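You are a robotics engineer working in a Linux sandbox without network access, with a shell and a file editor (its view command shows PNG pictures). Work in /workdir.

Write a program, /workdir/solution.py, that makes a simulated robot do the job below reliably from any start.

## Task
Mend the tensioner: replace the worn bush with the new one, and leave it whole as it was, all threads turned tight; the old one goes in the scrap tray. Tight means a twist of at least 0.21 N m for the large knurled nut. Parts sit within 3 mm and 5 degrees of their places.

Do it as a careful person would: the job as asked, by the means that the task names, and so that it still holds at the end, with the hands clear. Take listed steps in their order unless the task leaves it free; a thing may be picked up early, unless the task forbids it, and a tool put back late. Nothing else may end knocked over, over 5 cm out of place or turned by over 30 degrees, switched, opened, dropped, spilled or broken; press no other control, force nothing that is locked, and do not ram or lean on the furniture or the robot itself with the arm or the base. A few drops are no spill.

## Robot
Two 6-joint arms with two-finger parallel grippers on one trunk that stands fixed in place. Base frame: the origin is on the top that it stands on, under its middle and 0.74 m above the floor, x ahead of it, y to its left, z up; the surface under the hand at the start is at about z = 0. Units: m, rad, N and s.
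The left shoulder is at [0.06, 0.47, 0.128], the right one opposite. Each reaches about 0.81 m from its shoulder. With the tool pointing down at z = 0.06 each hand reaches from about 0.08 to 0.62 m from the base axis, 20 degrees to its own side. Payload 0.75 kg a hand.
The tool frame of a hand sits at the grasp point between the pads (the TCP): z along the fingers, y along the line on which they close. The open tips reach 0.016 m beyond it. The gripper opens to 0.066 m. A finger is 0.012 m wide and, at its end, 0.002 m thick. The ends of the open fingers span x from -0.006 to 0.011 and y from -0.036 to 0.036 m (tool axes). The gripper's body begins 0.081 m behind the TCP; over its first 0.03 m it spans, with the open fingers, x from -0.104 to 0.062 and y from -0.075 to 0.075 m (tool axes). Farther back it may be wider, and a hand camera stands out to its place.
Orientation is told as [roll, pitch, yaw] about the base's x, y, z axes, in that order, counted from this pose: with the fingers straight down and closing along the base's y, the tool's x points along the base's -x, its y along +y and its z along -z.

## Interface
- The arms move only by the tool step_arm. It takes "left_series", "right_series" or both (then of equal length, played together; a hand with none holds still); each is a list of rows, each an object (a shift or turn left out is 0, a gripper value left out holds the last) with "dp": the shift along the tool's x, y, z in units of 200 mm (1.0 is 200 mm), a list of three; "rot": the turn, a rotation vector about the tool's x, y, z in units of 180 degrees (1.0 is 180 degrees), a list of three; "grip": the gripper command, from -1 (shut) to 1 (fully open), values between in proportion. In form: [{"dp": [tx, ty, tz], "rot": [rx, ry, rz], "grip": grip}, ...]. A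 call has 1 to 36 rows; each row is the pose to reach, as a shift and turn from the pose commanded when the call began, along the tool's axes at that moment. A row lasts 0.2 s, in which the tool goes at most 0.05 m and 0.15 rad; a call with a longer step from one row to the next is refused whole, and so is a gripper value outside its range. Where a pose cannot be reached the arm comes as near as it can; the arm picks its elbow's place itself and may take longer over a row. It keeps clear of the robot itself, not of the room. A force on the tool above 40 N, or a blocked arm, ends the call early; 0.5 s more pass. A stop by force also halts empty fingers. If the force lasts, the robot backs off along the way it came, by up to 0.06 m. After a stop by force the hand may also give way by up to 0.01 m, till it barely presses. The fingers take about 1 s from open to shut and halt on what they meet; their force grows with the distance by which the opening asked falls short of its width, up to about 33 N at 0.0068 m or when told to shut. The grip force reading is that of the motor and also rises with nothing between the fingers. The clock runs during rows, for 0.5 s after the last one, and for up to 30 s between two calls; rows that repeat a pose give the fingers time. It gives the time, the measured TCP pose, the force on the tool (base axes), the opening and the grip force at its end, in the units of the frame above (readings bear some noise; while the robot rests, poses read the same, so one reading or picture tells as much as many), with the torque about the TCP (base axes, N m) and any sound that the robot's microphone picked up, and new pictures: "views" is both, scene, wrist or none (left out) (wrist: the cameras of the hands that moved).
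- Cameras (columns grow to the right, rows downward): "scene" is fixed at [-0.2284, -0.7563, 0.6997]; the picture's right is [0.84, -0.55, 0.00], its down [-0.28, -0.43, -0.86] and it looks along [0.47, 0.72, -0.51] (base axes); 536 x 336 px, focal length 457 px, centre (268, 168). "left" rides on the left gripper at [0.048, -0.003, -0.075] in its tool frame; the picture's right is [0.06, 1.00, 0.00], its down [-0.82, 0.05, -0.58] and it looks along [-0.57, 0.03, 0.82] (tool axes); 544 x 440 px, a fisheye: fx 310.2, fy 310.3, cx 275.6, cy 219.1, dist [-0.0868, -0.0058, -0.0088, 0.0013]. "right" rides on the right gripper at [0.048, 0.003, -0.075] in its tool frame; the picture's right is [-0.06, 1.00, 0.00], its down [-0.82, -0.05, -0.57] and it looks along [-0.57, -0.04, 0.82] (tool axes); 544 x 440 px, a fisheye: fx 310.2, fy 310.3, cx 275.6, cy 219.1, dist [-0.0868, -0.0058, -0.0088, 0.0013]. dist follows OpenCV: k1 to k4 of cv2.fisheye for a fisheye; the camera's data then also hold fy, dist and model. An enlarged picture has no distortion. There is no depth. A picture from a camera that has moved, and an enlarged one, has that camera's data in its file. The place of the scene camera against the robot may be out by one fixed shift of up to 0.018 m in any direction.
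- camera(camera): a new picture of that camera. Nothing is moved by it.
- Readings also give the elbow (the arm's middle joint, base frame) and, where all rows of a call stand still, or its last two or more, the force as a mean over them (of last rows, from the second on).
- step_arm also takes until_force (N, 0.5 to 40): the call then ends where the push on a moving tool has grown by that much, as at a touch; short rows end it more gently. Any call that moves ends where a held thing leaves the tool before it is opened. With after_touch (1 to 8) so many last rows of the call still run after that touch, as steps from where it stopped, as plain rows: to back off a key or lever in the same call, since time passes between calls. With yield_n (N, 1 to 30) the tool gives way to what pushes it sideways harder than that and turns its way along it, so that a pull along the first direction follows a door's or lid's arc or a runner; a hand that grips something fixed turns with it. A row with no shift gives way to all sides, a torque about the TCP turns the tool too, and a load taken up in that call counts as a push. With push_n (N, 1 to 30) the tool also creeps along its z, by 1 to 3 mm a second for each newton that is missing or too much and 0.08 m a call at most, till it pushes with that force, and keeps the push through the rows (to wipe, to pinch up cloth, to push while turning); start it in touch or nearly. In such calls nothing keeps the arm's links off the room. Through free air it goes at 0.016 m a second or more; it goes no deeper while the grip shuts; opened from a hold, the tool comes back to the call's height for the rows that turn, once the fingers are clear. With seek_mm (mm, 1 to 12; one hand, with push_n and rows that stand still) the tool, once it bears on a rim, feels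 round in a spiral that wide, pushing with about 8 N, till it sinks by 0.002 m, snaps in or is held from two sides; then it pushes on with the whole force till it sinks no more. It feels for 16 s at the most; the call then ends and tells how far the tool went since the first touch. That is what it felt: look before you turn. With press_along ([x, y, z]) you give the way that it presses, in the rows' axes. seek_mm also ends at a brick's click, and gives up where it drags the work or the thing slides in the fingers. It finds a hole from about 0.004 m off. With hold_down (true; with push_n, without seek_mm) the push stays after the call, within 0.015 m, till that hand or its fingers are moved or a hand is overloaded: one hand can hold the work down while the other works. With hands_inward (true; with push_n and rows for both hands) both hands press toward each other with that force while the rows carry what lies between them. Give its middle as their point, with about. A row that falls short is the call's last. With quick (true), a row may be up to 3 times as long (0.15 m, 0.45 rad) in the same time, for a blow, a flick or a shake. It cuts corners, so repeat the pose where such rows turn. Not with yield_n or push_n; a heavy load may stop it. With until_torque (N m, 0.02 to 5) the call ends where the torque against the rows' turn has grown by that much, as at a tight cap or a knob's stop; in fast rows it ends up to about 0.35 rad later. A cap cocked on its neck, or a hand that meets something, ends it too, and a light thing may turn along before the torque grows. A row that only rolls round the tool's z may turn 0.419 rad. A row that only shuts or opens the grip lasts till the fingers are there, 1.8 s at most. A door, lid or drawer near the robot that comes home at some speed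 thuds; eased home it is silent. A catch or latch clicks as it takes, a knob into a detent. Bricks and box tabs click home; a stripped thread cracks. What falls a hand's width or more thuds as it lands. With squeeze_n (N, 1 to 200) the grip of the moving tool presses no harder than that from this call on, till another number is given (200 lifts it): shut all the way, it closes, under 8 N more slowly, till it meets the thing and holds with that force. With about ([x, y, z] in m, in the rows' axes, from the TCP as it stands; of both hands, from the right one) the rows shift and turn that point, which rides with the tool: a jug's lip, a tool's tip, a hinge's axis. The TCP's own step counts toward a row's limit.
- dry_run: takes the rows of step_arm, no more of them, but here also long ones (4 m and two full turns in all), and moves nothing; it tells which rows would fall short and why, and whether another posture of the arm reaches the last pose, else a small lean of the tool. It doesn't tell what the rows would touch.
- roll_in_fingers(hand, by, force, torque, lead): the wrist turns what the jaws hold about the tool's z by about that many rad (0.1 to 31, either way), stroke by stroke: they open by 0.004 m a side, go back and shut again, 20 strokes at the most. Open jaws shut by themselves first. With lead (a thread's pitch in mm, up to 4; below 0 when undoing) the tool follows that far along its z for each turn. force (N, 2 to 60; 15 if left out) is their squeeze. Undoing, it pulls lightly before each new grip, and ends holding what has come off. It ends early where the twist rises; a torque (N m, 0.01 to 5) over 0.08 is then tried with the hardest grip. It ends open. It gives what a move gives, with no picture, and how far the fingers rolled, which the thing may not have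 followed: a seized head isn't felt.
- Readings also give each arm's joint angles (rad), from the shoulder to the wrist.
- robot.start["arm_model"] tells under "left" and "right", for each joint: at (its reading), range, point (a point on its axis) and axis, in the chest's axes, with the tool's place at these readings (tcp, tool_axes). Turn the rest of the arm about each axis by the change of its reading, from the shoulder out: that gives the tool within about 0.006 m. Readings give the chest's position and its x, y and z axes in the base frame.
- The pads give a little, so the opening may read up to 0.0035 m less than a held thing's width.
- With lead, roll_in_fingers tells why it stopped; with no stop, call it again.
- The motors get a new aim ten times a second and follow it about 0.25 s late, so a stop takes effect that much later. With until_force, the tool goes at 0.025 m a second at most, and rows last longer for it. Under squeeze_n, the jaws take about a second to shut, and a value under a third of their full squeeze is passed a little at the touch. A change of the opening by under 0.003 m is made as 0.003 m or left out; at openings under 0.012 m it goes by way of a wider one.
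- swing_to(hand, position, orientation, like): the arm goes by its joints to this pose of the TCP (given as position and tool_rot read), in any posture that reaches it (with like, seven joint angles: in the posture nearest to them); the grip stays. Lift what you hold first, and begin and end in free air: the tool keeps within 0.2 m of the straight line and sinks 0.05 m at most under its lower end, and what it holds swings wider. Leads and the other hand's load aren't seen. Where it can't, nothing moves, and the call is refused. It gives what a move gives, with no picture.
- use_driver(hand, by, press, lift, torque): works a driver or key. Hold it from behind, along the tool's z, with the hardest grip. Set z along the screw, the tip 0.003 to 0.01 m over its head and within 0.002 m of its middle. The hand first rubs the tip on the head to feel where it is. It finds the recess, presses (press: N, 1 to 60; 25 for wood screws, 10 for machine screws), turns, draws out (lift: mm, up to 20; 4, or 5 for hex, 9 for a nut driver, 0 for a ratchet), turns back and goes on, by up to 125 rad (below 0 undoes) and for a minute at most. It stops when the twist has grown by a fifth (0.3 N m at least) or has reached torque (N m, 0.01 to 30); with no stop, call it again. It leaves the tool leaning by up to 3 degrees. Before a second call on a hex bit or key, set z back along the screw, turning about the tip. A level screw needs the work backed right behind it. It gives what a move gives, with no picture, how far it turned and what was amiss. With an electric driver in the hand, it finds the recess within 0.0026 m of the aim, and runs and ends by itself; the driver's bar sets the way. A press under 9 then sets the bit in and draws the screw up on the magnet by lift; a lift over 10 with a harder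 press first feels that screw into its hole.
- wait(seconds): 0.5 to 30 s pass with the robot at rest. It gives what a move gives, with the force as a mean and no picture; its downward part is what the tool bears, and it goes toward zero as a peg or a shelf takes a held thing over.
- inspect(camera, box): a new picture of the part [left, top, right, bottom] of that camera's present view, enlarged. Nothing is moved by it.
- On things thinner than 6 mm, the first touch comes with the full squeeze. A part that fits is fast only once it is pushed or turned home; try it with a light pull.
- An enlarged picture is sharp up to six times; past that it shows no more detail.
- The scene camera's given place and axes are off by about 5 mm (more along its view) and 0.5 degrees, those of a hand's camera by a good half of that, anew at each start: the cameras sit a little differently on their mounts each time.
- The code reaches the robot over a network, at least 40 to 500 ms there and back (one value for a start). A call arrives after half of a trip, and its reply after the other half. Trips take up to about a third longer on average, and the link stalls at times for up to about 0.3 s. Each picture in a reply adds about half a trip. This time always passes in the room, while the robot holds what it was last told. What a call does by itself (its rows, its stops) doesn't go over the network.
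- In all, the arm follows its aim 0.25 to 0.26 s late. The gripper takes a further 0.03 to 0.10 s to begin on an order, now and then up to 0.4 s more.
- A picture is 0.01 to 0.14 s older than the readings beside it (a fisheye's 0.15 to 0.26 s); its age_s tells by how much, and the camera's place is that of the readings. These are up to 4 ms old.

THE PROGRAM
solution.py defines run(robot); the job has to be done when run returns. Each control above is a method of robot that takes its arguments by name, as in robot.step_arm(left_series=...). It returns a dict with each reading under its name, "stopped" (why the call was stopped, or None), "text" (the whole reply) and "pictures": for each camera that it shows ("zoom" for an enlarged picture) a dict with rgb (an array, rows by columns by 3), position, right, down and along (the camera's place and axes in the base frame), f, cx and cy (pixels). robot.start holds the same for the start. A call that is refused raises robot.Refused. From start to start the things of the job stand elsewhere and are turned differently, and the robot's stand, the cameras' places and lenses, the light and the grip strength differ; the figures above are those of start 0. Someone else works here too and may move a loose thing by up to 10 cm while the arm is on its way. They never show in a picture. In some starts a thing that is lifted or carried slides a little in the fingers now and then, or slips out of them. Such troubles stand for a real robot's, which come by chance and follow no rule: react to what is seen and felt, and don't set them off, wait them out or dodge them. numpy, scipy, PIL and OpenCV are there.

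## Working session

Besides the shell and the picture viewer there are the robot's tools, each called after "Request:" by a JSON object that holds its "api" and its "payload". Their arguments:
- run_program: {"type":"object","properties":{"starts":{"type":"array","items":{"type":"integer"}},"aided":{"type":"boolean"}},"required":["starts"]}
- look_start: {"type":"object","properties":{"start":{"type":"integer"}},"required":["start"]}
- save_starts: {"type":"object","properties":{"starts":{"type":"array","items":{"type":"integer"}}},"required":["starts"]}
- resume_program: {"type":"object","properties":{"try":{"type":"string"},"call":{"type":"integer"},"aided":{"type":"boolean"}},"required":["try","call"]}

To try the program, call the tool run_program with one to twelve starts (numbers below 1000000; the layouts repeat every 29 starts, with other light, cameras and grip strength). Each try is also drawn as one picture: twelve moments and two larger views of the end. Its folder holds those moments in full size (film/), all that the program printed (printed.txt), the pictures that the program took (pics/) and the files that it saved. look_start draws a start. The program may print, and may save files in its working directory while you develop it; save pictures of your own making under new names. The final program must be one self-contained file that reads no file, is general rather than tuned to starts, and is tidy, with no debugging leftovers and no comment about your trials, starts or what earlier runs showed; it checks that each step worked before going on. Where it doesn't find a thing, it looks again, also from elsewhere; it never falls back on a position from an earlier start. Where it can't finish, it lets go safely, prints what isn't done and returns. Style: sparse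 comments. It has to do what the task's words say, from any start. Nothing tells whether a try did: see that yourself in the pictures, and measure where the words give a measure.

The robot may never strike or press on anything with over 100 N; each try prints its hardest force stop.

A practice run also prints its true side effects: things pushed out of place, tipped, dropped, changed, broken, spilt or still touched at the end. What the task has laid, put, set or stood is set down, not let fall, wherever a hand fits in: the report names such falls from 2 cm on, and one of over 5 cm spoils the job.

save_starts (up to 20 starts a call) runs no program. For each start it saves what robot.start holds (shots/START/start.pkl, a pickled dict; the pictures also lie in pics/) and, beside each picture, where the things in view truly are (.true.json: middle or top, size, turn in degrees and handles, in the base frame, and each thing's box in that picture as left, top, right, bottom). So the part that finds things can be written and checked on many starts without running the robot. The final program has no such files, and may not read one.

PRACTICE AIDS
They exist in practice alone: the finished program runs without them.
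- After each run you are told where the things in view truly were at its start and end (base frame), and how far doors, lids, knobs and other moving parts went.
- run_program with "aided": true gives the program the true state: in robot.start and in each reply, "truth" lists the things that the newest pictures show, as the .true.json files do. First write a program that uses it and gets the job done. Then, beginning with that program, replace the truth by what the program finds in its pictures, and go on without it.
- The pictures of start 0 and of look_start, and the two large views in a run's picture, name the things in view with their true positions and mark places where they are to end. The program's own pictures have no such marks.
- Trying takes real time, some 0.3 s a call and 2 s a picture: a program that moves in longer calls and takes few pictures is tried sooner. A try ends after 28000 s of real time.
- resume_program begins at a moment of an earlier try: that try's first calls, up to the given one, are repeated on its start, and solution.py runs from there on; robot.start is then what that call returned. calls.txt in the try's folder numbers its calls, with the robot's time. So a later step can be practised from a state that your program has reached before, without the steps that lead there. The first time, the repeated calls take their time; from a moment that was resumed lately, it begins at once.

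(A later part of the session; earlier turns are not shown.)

View /workdir/pics/a.png

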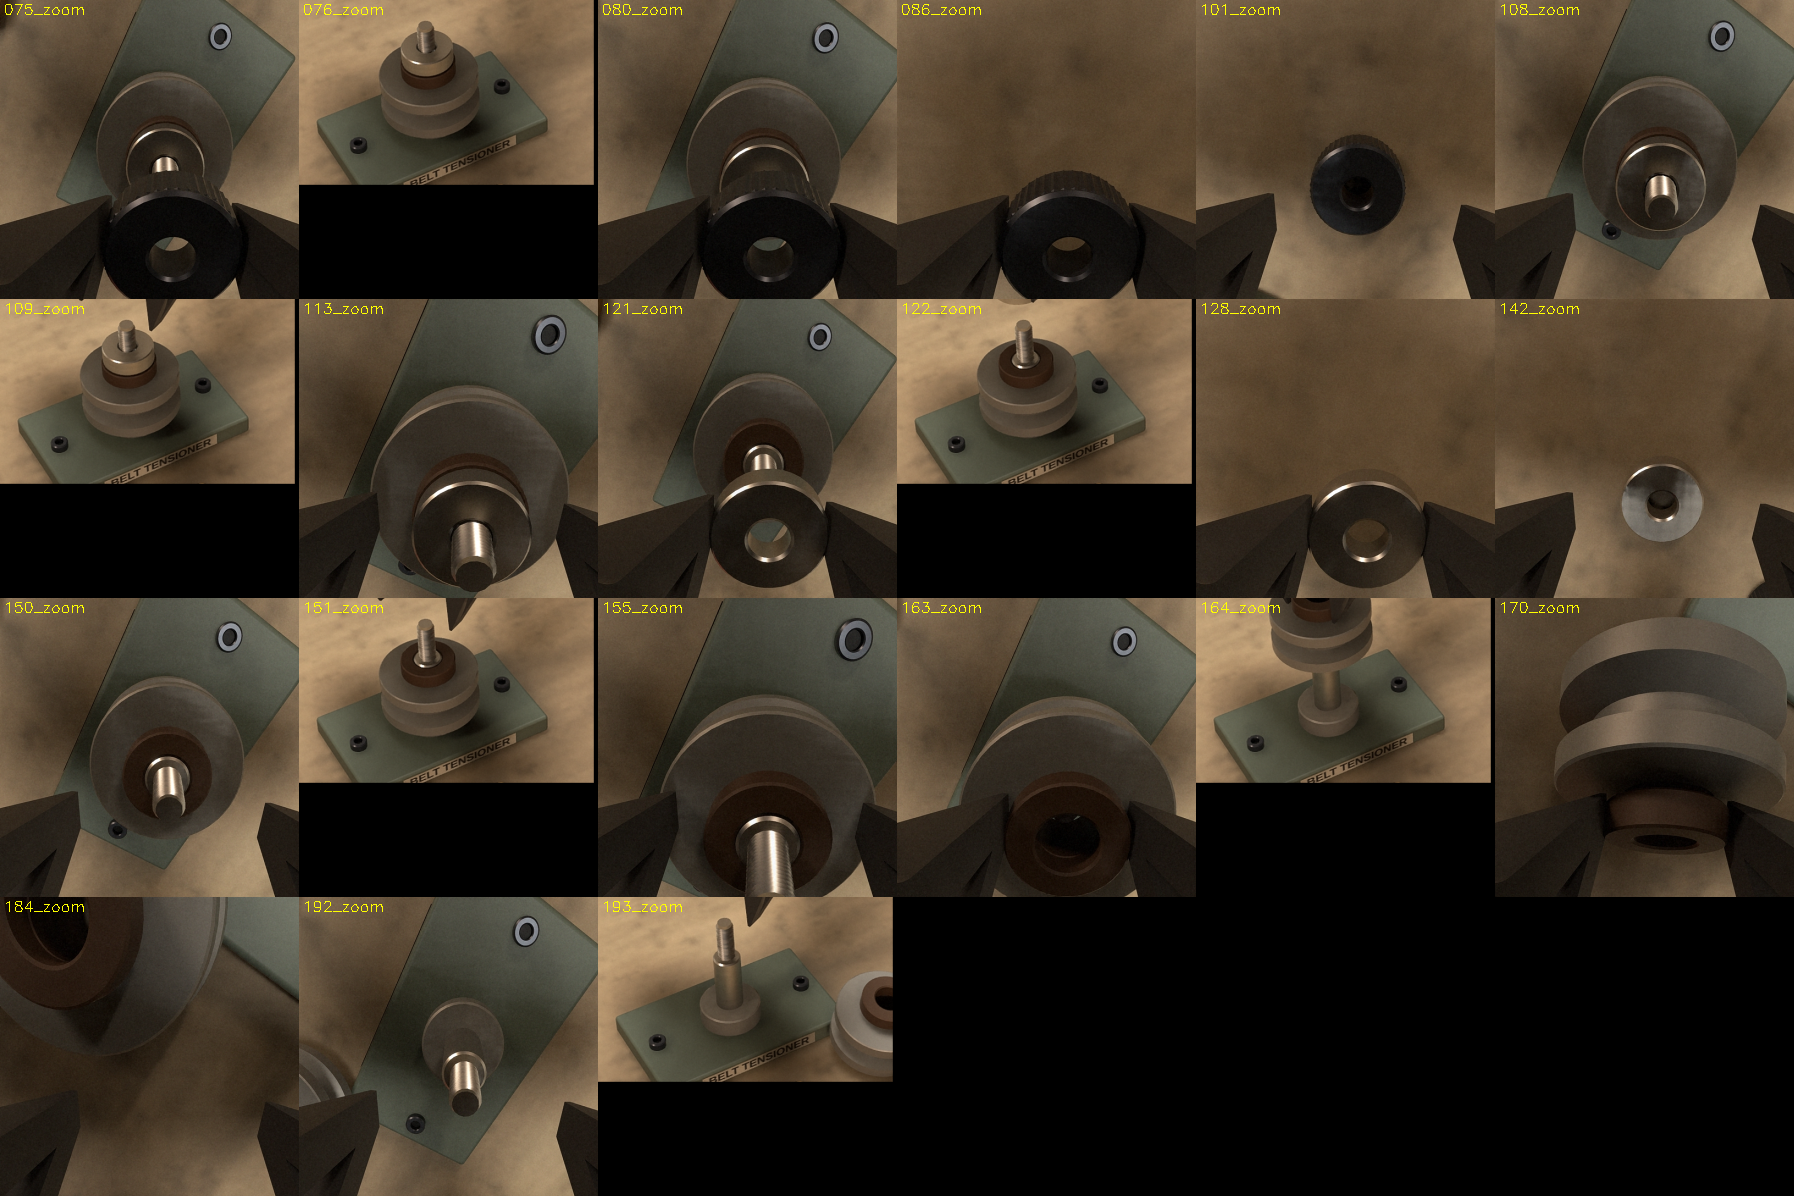

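```bash
cd /workdir; ls; ls runs; cat armlib.py; cat explib.py; cat exp1.py; cat mk.sh
```

```text
an1.py
an2.py
an3.py
an4.py
an5.py
an6.py
armlib.py
devlib.py
exp.py
exp1.py
explib.py
geo0.py
kin.py
mk.sh
mont.py
ov.py
pics
plot.py
poses.pkl
runs
shots
solution.py
start0
tfit.py
vis.py
002_start1
004_start14
005_start14
006_start1
006_start14
006_start18
006_start19
007_start14
008_start14
009_start14
010_start14
import numpy as np, pickle, os
from scipy.spatial.transform import Rotation as Rot
np.set_printoptions(precision=3, suppress=True, linewidth=200)
R0=np.diag([-1.,1,-1]); JOINTS=[0,1,3,4,5,6]; UP=np.array([0,0,1.])
def rv(w): return Rot.from_rotvec(w).as_matrix()
def logm(R): return Rot.from_matrix(R).as_rotvec()
def rpy(r): return Rot.from_euler('xyz',r).as_matrix()@R0
def ortho(M):
    u,_,v=np.linalg.svd(M); return u@v
class Rec:
    def __init__(s,robot):
        s.r=robot; s.start=robot.start; s.Refused=robot.Refused; s.log=[('start',{},robot.start)]; s.last=dict(robot.start)
    def __getattr__(s,n):
        def f(**k):
            r=getattr(s.r,n)(**k); s.log.append((n,k,r))
            if 'left_position' in r or 'right_position' in r: s.last.update(r)
            return r
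        return f
    def note(s,*a): s.log.append(('note',{},a))
    def save(s,name='log.pkl'): pickle.dump(s.log,open(name,'wb'))
def truth(r): return {t['name']:t for t in r['truth']}
class Arm:
    def __init__(s,rb,h):
        s.rb=rb; s.h=h; st=rb.start
        m=st['arm_model'][h]; c=np.array(st['chest position'])
        s.q0=np.array(m['at'])[JOINTS]; s.pt=np.array(m['point'])[JOINTS]+c; s.ax=np.array(m['axis'])[JOINTS]; s.ax/=np.linalg.norm(s.ax,axis=1,keepdims=True)
        s.p0=np.array(m['tcp'])+c; s.Rt=ortho(np.array(m['tool_axes']).T)
        s.read(); s.qc=s.q.copy()
        b=np.array([3,12,6,2,2,2])*1e-3
        s.lo=-b; s.hi=b.copy(); s.seen=np.zeros(6,bool)
    def fk(s,q):
        R=np.eye(3);t=np.zeros(3);A=[];P=[]
        for a,p,d in zip(s.ax,s.pt,q-s.q0):
            A.append(R@a);P.append(R@p+t); r=rv(a*d); t=t+R@(p-r@p); R=R@r
        p=R@s.p0+t; A=np.array(A)
        return p,R@s.Rt,np.vstack([np.cross(A,p-np.array(P)).T,A.T])
    def ik(s,p,R,q):
        q=q.copy()
        for _ in range(30):
            p1,R1,J=s.fk(q); d=np.linalg.solve(J.T@J+1e-7*np.eye(6),J.T@np.r_[p-p1,logm(R@R1.T)]); q+=d*min(1,0.3/abs(d).max())
            if abs(d).max()<1e-6: break
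        return q
    def read(s):
        r=s.rb.last; h=s.h
        q=np.array(r[h+'_joint angles'])[JOINTS]; p,R,J=s.fk(q)
        w=np.r_[[1/0.3e-3]*3,[1/1e-3]*3]
        e=np.r_[np.array(r[h+'_position'])-p,logm(rpy(r[h+'_tool_rot'])@R.T)]
        s.q=q+np.linalg.lstsq(np.vstack([J*w[:,None],np.eye(6)/0.6e-3]),np.r_[e*w,np.zeros(6)],rcond=None)[0]
        s.p,s.R,_=s.fk(s.q); s.width=r[h+'_gripper_width']; s.force=np.array(r[h+'_wrist_force'])
    def send(s,qs,grip=None,**k):
        pc,Rc,_=s.fk(s.qc); rows=[]
        for q in qs:
            p,R,_=s.fk(q); row=dict(dp=(Rc.T@(p-pc)/0.2).tolist(),rot=(logm(Rc.T@R)/np.pi).tolist())
            if grip is not None: row['grip']=grip
            rows.append(row)
        r=s.rb.step_arm(**{s.h+'_series':rows},**k); s.qc=qs[-1]; s.read(); return r
    def move(s,p,R,step=0.03,learn=True,hold=1,**k):
        w=logm(R@s.R.T); n=int(max(1,np.ceil(np.linalg.norm(p-s.p)/step),np.ceil(np.linalg.norm(w)/0.1)))
        q=s.q; off=np.clip(s.qc-s.q,s.lo,s.hi); qs=[]; q1=s.q.copy(); last=np.zeros(6)
        for i in range(1,n+1):
            qn=s.ik(s.p+(p-s.p)*i/n,rv(w*i/n)@s.R,q); d=qn-q; q=qn
            off=np.where(d>2e-4/n,s.hi,np.where(d<-2e-4/n,s.lo,off)); last=np.where(abs(d)>2e-4/n,np.sign(d),last)
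            qs.append(q+off)
        r=s.send(qs+qs[-1:]*hold,**k)
        moved=s.q-q1; e=s.qc-s.q
        s.rb.note('move',s.h,q1,q,s.qc.copy(),s.q.copy(),last,s.lo.copy(),s.hi.copy())
        if learn and not r['stopped']:
            d=(q-s.q)*(0.5 if s.seen.all() else 1)*(last!=0); s.seen[:]=True; s.lo+=d; s.hi+=d
        return r
    def err(s,p,R): return np.linalg.norm(s.p-p),np.linalg.norm(logm(R@s.R.T))
    def goto(s,p,R,tol=0.0008,tries=4,**k):
        for i in range(tries):
            r=s.move(p,R,**k); e=s.err(p,R)
            print('   ',i,(s.p-p)*1e3,np.degrees(logm(s.R@R.T)),r['stopped'] or '')
            if np.linalg.norm((s.p-p)*[1,1,.6])<tol and e[1]<0.012: break
        return r
def raw(A,rows,**k):
    # rows: list of (dp metres in tool axes, rotvec rad, grip)
    out=[]
    for d,w,g in rows:
        row=dict(dp=[float(x)/0.2 for x in d],rot=[float(x)/np.pi for x in w])
        if g is not None: row['grip']=g
        out.append(row)
    r=A.rb.step_arm(**{A.h+'_series':out},**k)
    pc,Rc,_=A.fk(A.qc); d,w,g=rows[-1]; q=A.qc.copy(); A.read(); q[5]=A.q[5]
    A.qc=A.ik(pc+Rc@np.array(d,float),Rc@rv(w),q); return r
Z=(0,0,0)
def grip(A,w,**k): return raw(A,[(Z,Z,max(-1,w/0.033-1))],**k)
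def roll(A,a,step=0.4,**k):
    n=int(np.ceil(abs(a)/step)); return raw(A,[(Z,(0,0,a*i/n),None) for i in range(1,n+1)],**k)
def st(A,r): return 't %.0f p %s rot %s q6 %.2f w %.4f gf %s F %s T %s %s'%(r['time_s'],A.p*1e3,r[A.h+'_tool_rot'],A.q[5],A.width,r[A.h+'_grasp_force'],r[A.h+'_wrist_force'],r[A.h+'_torque'],(r['stopped'] or '')+r['text'].split('1.0]]')[-1].replace('\n',';'))
def resume(robot,s):
    st0=pickle.load(open('/workdir/shots/%d/start.pkl'%s,'rb')); rb=Rec(robot); rb.start=dict(st0,**robot.start); rb.log[0]=('start',{},rb.start); return rb
def shots(rb,h='left',box=(170,30,370,230),scene=None):
    r=rb.camera(camera=h); rb.inspect(camera=h,box=list(box))
    if scene: rb.inspect(camera='scene',box=scene)
    return r
def run(robot):
  rb=resume(robot,14)
  try:
    c=np.array([0.26,0.09,0]); A=Arm(rb,'left'); Y=rpy([0,0,-1.1])
    dp=np.array([2.5,5.3,2.2])*1e-3; dR=rv(np.radians([1.25,1.6,1.7]))
    def go(p,yaw=-1.1,**k): return A.goto(np.array(p)-dp,dR.T@rpy([0,0,yaw]),**k)
    raw(A,[((0,0,-0.015),Z,None),((0,0,-0.03),Z,None)]); roll(A,A.q[5]); A.qc=A.q.copy()
    sc=[205,205,255,260]
    go(c+[0,0,0.135]); r=shots(rb,scene=sc); dbg(tr(r,'nut'))
    go(c+[0,0,0.115]); r=shots(rb); dbg(tr(r,'nut'))
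    def put(spot,z,name):
        go(spot+[0,0,0.125],tries=1); go(spot+[0,0,z+0.012],tries=2); r=shots(rb); dbg('held',tr(r,name),A.p+dp)
        for i in range(8):
            z0=A.p[2]; r=raw(A,[((0,0,0.003),Z,None)]*2); dbg(st(A,r))
        r=rb.camera(camera='left'); dbg('down',tr(r,name))
        r=grip(A,0.048); dbg(st(A,r)); A.seen[:]=True
        go(spot+[0,0,0.06],tries=1); r=shots(rb); dbg('put',tr(r,name)); go(spot+[0,0,0.125],tries=1)
    def take(z,name):
        go(c+[0,0,0.115]); r=shots(rb,scene=sc); go(c+[0,0,z],step=0.01,tries=2); shots(rb)
        r=grip(A,0,squeeze_n=30); dbg(st(A,r))
        for dz in (0.005,0.015,0.03,0.055):
            r=A.move(c+[0,0,z+dz]-dp,dR.T@Y,step=0.005,learn=False); dbg(st(A,r))
        r=shots(rb,scene=sc); dbg('up',tr(r,name,'pulley'))
    put(c+[0.02,0.13,0],0.018,'nut')
    take(0.0775,'collar'); put(c+[-0.06,0.15,0],0.0175,'collar')
    take(0.0675,'worn'); put(c+[-0.02,-0.1,0],0.0415,'worn')
    go(c+[0,0,0.115]); r=shots(rb,scene=sc)
  finally: rb.save()
#!/bin/bash
( cat vis.py; sed -n '/^def nominal/,/^if __name__/p' an4.py | grep -v __name__; sed -n '/^FP=/,/^if __name__/p' tfit.py | grep -v __name__ | sed 's/an4\.//g'; cat armlib.py | sed "s/^            print('   ',i/            dbg('   ',i/"; cat <<'F'
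def dbg(*a): print(*a,file=open('dbg.txt','a'))
def tr(r,*names): return [(t['name'][-6:],t['centre'],t['yaw'],t['tilt']) for t in r['truth'] if 'centre' in t and any(n in t['name'] for n in names)]
F
cat exp.py ) > solution.py
```

```bash
cd /workdir; cat runs/010_start14/dbg.txt | cut -c1-260 | tail -75; ls runs/010_start14; cat shots/14/pics/000_scene.true.json | python3 -c "
import json,sys
d=json.load(sys.stdin)
for t in (d if isinstance(d,list) else d.get('things',d)): print(t)"
```

```text
held [('ed nut', [0.277, 0.218, 0.022], 118.0, 1)] [0.279 0.219 0.03 ]
t 100 p [276.618 213.224  27.506] rot [0.016, -0.039, -1.127] q6 -0.25 w 0.0304 gf 33.0 F [2.8, -2.3, -1.4] T [0.11, 0.14, 0.08] 
t 101 p [277.803 211.804  27.383] rot [0.017, -0.047, -1.127] q6 -0.25 w 0.0304 gf 33.2 F [2.6, -1.1, 0.6] T [0.09, 0.11, 0.01] 
t 102 p [277.561 212.139  25.979] rot [0.02, -0.052, -1.128] q6 -0.25 w 0.0304 gf 33.0 F [0.9, -0.1, 3.5] T [0.1, 0.16, 0.01] 
t 103 p [277.714 211.822  24.065] rot [0.019, -0.051, -1.128] q6 -0.25 w 0.0304 gf 32.9 F [0.1, 0.1, 2.5] T [0.1, 0.2, 0.03] 
t 104 p [277.441 212.208  20.333] rot [0.019, -0.053, -1.128] q6 -0.25 w 0.0304 gf 31.9 F [0.8, -1.1, 3.2] T [0.14, 0.12, 0.03] 
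t 105 p [277.744 211.845  17.312] rot [0.019, -0.051, -1.128] q6 -0.25 w 0.0304 gf 33.9 F [0.6, -0.4, 3.6] T [0.13, 0.15, 0.03] 
t 106 p [277.979 211.497  15.579] rot [0.019, -0.051, -1.128] q6 -0.25 w 0.0304 gf 32.8 F [-2.4, 1.8, 9.3] T [0.21, 0.05, 0.07] 
t 107 p [278.01  211.492  15.587] rot [0.019, -0.051, -1.124] q6 -0.24 w 0.0304 gf 33.0 F [-4.3, 5.9, 17.2] T [0.41, 0.06, 0.14] 
down [('ed nut', [0.279, 0.216, 0.01], 118.0, 1)]
t 108 p [271.124 208.292  15.26 ] rot [0.014, -0.043, -1.12] q6 -0.22 w 0.0464 gf 0.1 F [-10.2, 4.0, 22.5] T [0.72, -0.13, 0.26] 
    0 [0.113 0.245 1.281] [-0.386 -0.031 -0.156] 
put [('ed nut', [0.278, 0.216, 0.007], 119.0, 0)]
    0 [-0.136  0.795  0.327] [ 0.24  -0.103  0.433] 
    0 [ 0.215 -0.007 -1.968] [ 0.474 -0.272 -0.049] 
    1 [ 0.182 -0.197 -1.741] [ 0.429 -0.303 -0.094] 
    2 [ 0.619  0.109 -0.655] [ 0.156 -0.042 -0.134] 
    0 [-0.213 -0.393  2.585] [-0.043 -0.078 -0.151] 
    1 [-0.187 -0.166  1.164] [-0.15  -0.118  0.159] 
t 118 p [257.379  84.179  76.173] rot [0.016, -0.037, -1.122] q6 -0.01 w 0.0288 gf 33.9 F [-1.2, 1.4, 5.2] T [0.15, 0.0, 0.01] 
t 119 p [258.145  84.518  80.084] rot [0.016, -0.028, -1.127] q6 -0.02 w 0.0288 gf 32.6 F [1.7, -4.2, -3.8] T [0.1, -0.03, -0.03] 
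t 120 p [258.176  84.05   88.53 ] rot [0.014, -0.029, -1.127] q6 -0.02 w 0.0288 gf 32.8 F [1.1, -2.1, -5.9] T [-0.13, -0.18, -0.03] 
t 122 p [257.771  84.091 104.368] rot [0.014, -0.03, -1.131] q6 -0.02 w 0.0288 gf 32.5 F [0.5, -2.1, -5.1] T [-0.14, -0.14, -0.05] 
t 124 p [257.904  84.664 128.73 ] rot [0.016, -0.026, -1.129] q6 -0.02 w 0.0288 gf 32.7 F [1.1, -1.4, -4.6] T [-0.24, -0.03, -0.01] 
up [('pulley', [0.26, 0.09, 0.037], -90.0, 0), ('collar', [0.26, 0.091, 0.118], -90.0, 1)]
    0 [ 1.753 -0.185  0.315] [-0.365 -0.307  0.234] 
    0 [ 1.807  0.493 -1.61 ] [-0.014  0.028 -0.041] 
    1 [ 1.07  -0.309  1.661] [-0.25  -0.177  0.153] 
held [('collar', [0.201, 0.239, 0.017], -90.0, 0)] [0.201 0.24  0.031]
t 130 p [199.565 232.595  29.055] rot [0.017, -0.047, -1.128] q6 -0.07 w 0.0288 gf 32.9 F [-0.2, -0.9, -0.2] T [0.12, 0.14, 0.04] 
t 131 p [200.734 230.466  29.133] rot [0.017, -0.059, -1.129] q6 -0.07 w 0.0288 gf 32.9 F [0.4, 0.1, 1.6] T [0.14, 0.14, -0.01] 
t 132 p [201.46  229.331  27.255] rot [0.019, -0.063, -1.127] q6 -0.07 w 0.0288 gf 32.8 F [-0.1, -0.2, 2.1] T [0.13, 0.14, 0.05] 
t 133 p [201.218 228.901  25.219] rot [0.019, -0.063, -1.127] q6 -0.06 w 0.0288 gf 33.1 F [0.3, 0.5, 2.9] T [0.14, 0.13, 0.03] 
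t 134 p [201.278 228.321  22.326] rot [0.019, -0.063, -1.127] q6 -0.06 w 0.0288 gf 32.8 F [0.4, 0.0, 3.4] T [0.15, 0.13, 0.02] 
t 135 p [201.049 228.439  18.999] rot [0.019, -0.061, -1.127] q6 -0.06 w 0.0288 gf 33.4 F [0.4, 0.1, 3.1] T [0.18, 0.11, 0.07] 
t 136 p [201.037 228.267  17.571] rot [0.02, -0.065, -1.128] q6 -0.06 w 0.0288 gf 33.3 F [-1.1, 0.4, 11.7] T [0.3, 0.09, 0.1] 
t 137 p [201.02  228.243  17.07 ] rot [0.02, -0.066, -1.128] q6 -0.06 w 0.0288 gf 32.8 F [-1.6, 4.1, 20.5] T [0.28, 0.25, 0.06] 
down [('collar', [0.203, 0.232, 0.005], -90.0, 0)]
t 138 p [206.7   230.972  15.549] rot [0.026, -0.066, -1.129] q6 -0.07 w 0.0464 gf 0.1 F [3.4, 5.7, 12.8] T [0.13, 0.38, -0.01] 
    0 [-0.354  0.947  1.349] [-0.537 -0.178 -0.008] 
put [('collar', [0.203, 0.232, 0.005], -90.0, 0)]
    0 [-1.004  1.075  0.942] [-0.109  0.043 -0.436] 
    0 [-3.399 -0.393 -2.839] [ 0.443  0.203 -0.096] 
    1 [-1.52  -1.188 -0.715] [0.187 0.07  0.273] 
    2 [-1.485 -0.666 -0.893] [0.31  0.137 0.107] 
    3 [-0.42  -0.104 -0.814] [0.311 0.126 0.178] 
    0 [ 2.136 -0.45   0.841] [ 0.173 -0.095 -0.017] 
    1 [ 0.084  1.096 -1.052] [0.043 0.171 0.095] 
t 150 p [256.91   85.682  64.62 ] rot [0.012, -0.029, -1.127] q6 -0.02 w 0.0308 gf 32.9 F [3.4, -6.1, -0.5] T [-0.15, -0.07, -0.02] 
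t 151 p [257.323  85.464  67.876] rot [0.015, -0.024, -1.133] q6 -0.02 w 0.0308 gf 32.8 F [2.8, -4.8, -5.9] T [0.16, 0.12, 0.06] 
t 152 p [256.86   85.416  74.329] rot [0.016, -0.025, -1.131] q6 -0.02 w 0.0308 gf 32.6 F [1.6, -2.9, -9.6] T [-0.27, -0.06, 0.01] 
t 154 p [257.535  84.938  90.047] rot [0.016, -0.019, -1.133] q6 -0.02 w 0.0308 gf 33.3 F [4.4, -8.8, -6.2] T [0.28, 0.02, -0.02] 
t 156 p [257.237  85.553 113.895] rot [0.014, -0.019, -1.129] q6 -0.02 w 0.0308 gf 33.4 F [1.3, -3.0, -10.3] T [-0.17, -0.11, 0.02] 
up [('pulley', [0.26, 0.091, 0.087], -90.0, 0), ('n bush', [0.26, 0.091, 0.092], -90.0, 0)]
    0 [-2.84   0.999 -3.134] [ 0.718 -0.1   -0.412] 
    0 [ 2.338 -1.204  3.541] [-0.453 -0.257 -0.032] 
    1 [ 2.408 -1.408  3.808] [-0.619 -0.304  0.083] 
held [('n bush', [0.238, -0.001, 0.035], -99.0, 48)] [ 0.242 -0.011  0.057]
t 162 p [240.024 -16.654  55.096] rot [0.017, -0.044, -1.127] q6 0.10 w 0.0308 gf 33.3 F [0.4, 1.7, 11.2] T [0.24, 0.13, -0.02] 
t 163 p [240.385 -17.512  55.002] rot [0.017, -0.049, -1.128] q6 0.10 w 0.0308 gf 33.0 F [0.2, 0.6, 14.4] T [0.38, 0.17, 0.0] 
t 164 p [241.178 -18.842  54.401] rot [0.018, -0.057, -1.127] q6 0.10 w 0.0308 gf 33.1 F [0.1, 1.0, 15.3] T [0.37, 0.17, 0.01] 
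t 164 p [242.159 -20.201  54.165] rot [0.018, -0.065, -1.128] q6 0.10 w 0.0308 gf 33.1 F [0.1, 0.5, 17.9] T [0.38, 0.14, 0.04] 
t 166 p [242.875 -21.705  53.781] rot [0.018, -0.073, -1.128] q6 0.10 w 0.0308 gf 32.7 F [3.3, -5.2, 18.8] T [0.37, 0.15, 0.0] 
t 166 p [243.572 -23.258  53.334] rot [0.016, -0.082, -1.127] q6 0.10 w 0.0308 gf 33.2 F [2.4, -4.4, 20.6] T [0.34, 0.13, -0.02] 
t 167 p [243.978 -24.343  52.833] rot [0.016, -0.089, -1.127] q6 0.11 w 0.0308 gf 33.2 F [3.6, -6.5, 21.9] T [0.31, 0.09, -0.03] 
t 168 p [244.637 -25.512  52.259] rot [0.016, -0.096, -1.127] q6 0.10 w 0.0308 gf 33.1 F [3.3, -6.3, 21.5] T [0.3, 0.1, -0.01] 
down [('n bush', [0.242, -0.009, 0.035], -108.0, 62)]
t 171 p [244.623 -25.915  52.326] rot [0.014, -0.098, -1.13] q6 0.10 w 0.0480 gf 0.1 F [0.3, -1.4, 1.2] T [0.1, -0.07, -0.02] 
    0 [-2.031  1.1   -3.959] [-3.855 -1.689 -0.39 ] 
put [('n bush', [0.2, 0.02, 0.027], -81.0, 14)]
    0 [ -2.925   8.757 -13.999] [-0.571 -0.464  0.212] 
    0 [1.102 0.082 2.584] [-1.689 -0.123  0.009] 
    1 [ 1.217 -0.523  3.879] [-1.292 -0.044  0.087] 
    2 [ 0.548 -0.778  1.012] [-0.567 -0.184  0.25 ] 
    3 [ 0.639 -0.216  0.951] [-0.126 -0.089  0.084] 
calls.txt
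dbg.txt
film
film.png
log.pkl
pics
printed.txt
solution.py
{'name': 'jockey pulley', 'centre': [0.26, 0.09, 0.037], 'size': [0.058, 0.058, 0.026], 'yaw': -90.0, 'tilt': 0, 'foot_top_z': [0.024, 0.05], 'box': [210, 218, 240, 246]}
{'name': 'new bush', 'centre': [0.161, 0.098, 0.017], 'size': [0.032, 0.032, 0.033], 'yaw': 56.0, 'tilt': 0, 'foot_top_z': [0.0, 0.033], 'box': [237, 260, 255, 283]}
{'name': 'steel end collar', 'centre': [0.26, 0.09, 0.065], 'size': [0.03, 0.03, 0.01], 'yaw': -90.0, 'tilt': 0, 'foot_top_z': [0.06, 0.07], 'box': [217, 221, 232, 228]}
{'name': 'large knurled nut', 'centre': [0.26, 0.09, 0.077], 'size': [0.032, 0.032, 0.014], 'yaw': -90.0, 'tilt': 0, 'foot_top_z': [0.07, 0.084], 'box': [215, 208, 232, 224]}
{'name': 'worn bush', 'centre': [0.26, 0.09, 0.043], 'size': [0.032, 0.032, 0.033], 'yaw': -90.0, 'tilt': 0, 'foot_top_z': [0.026, 0.059], 'box': [216, 222, 233, 232]}
{'name': 'scrap tray', 'top': [0.233, -0.179, 0.004], 'size': [0.124, 0.104], 'yaw': -55.0}
{'name': 'scrap tray', 'centre': [0.233, -0.179, 0.015], 'size': [0.13, 0.11, 0.03], 'yaw': -55.0, 'tilt': 0, 'foot_top_z': [0.0, 0.03], 'box': [307, 175, 371, 231]}
{'name': 'leaflet', 'centre': [0.518, 0.124, 0.133], 'size': [0.42, 0.193, 0.265], 'yaw': -78.0, 'tilt': 0, 'foot_top_z': [0.0, 0.265], 'box': [34, 48, 256, 248]}
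{'name': 'axle grease tin', 'centre': [0.65, 0.56, 0.035], 'size': [0.083, 0.083, 0.07], 'yaw': -5.0, 'tilt': 0, 'foot_top_z': [0.0, 0.07]}
```

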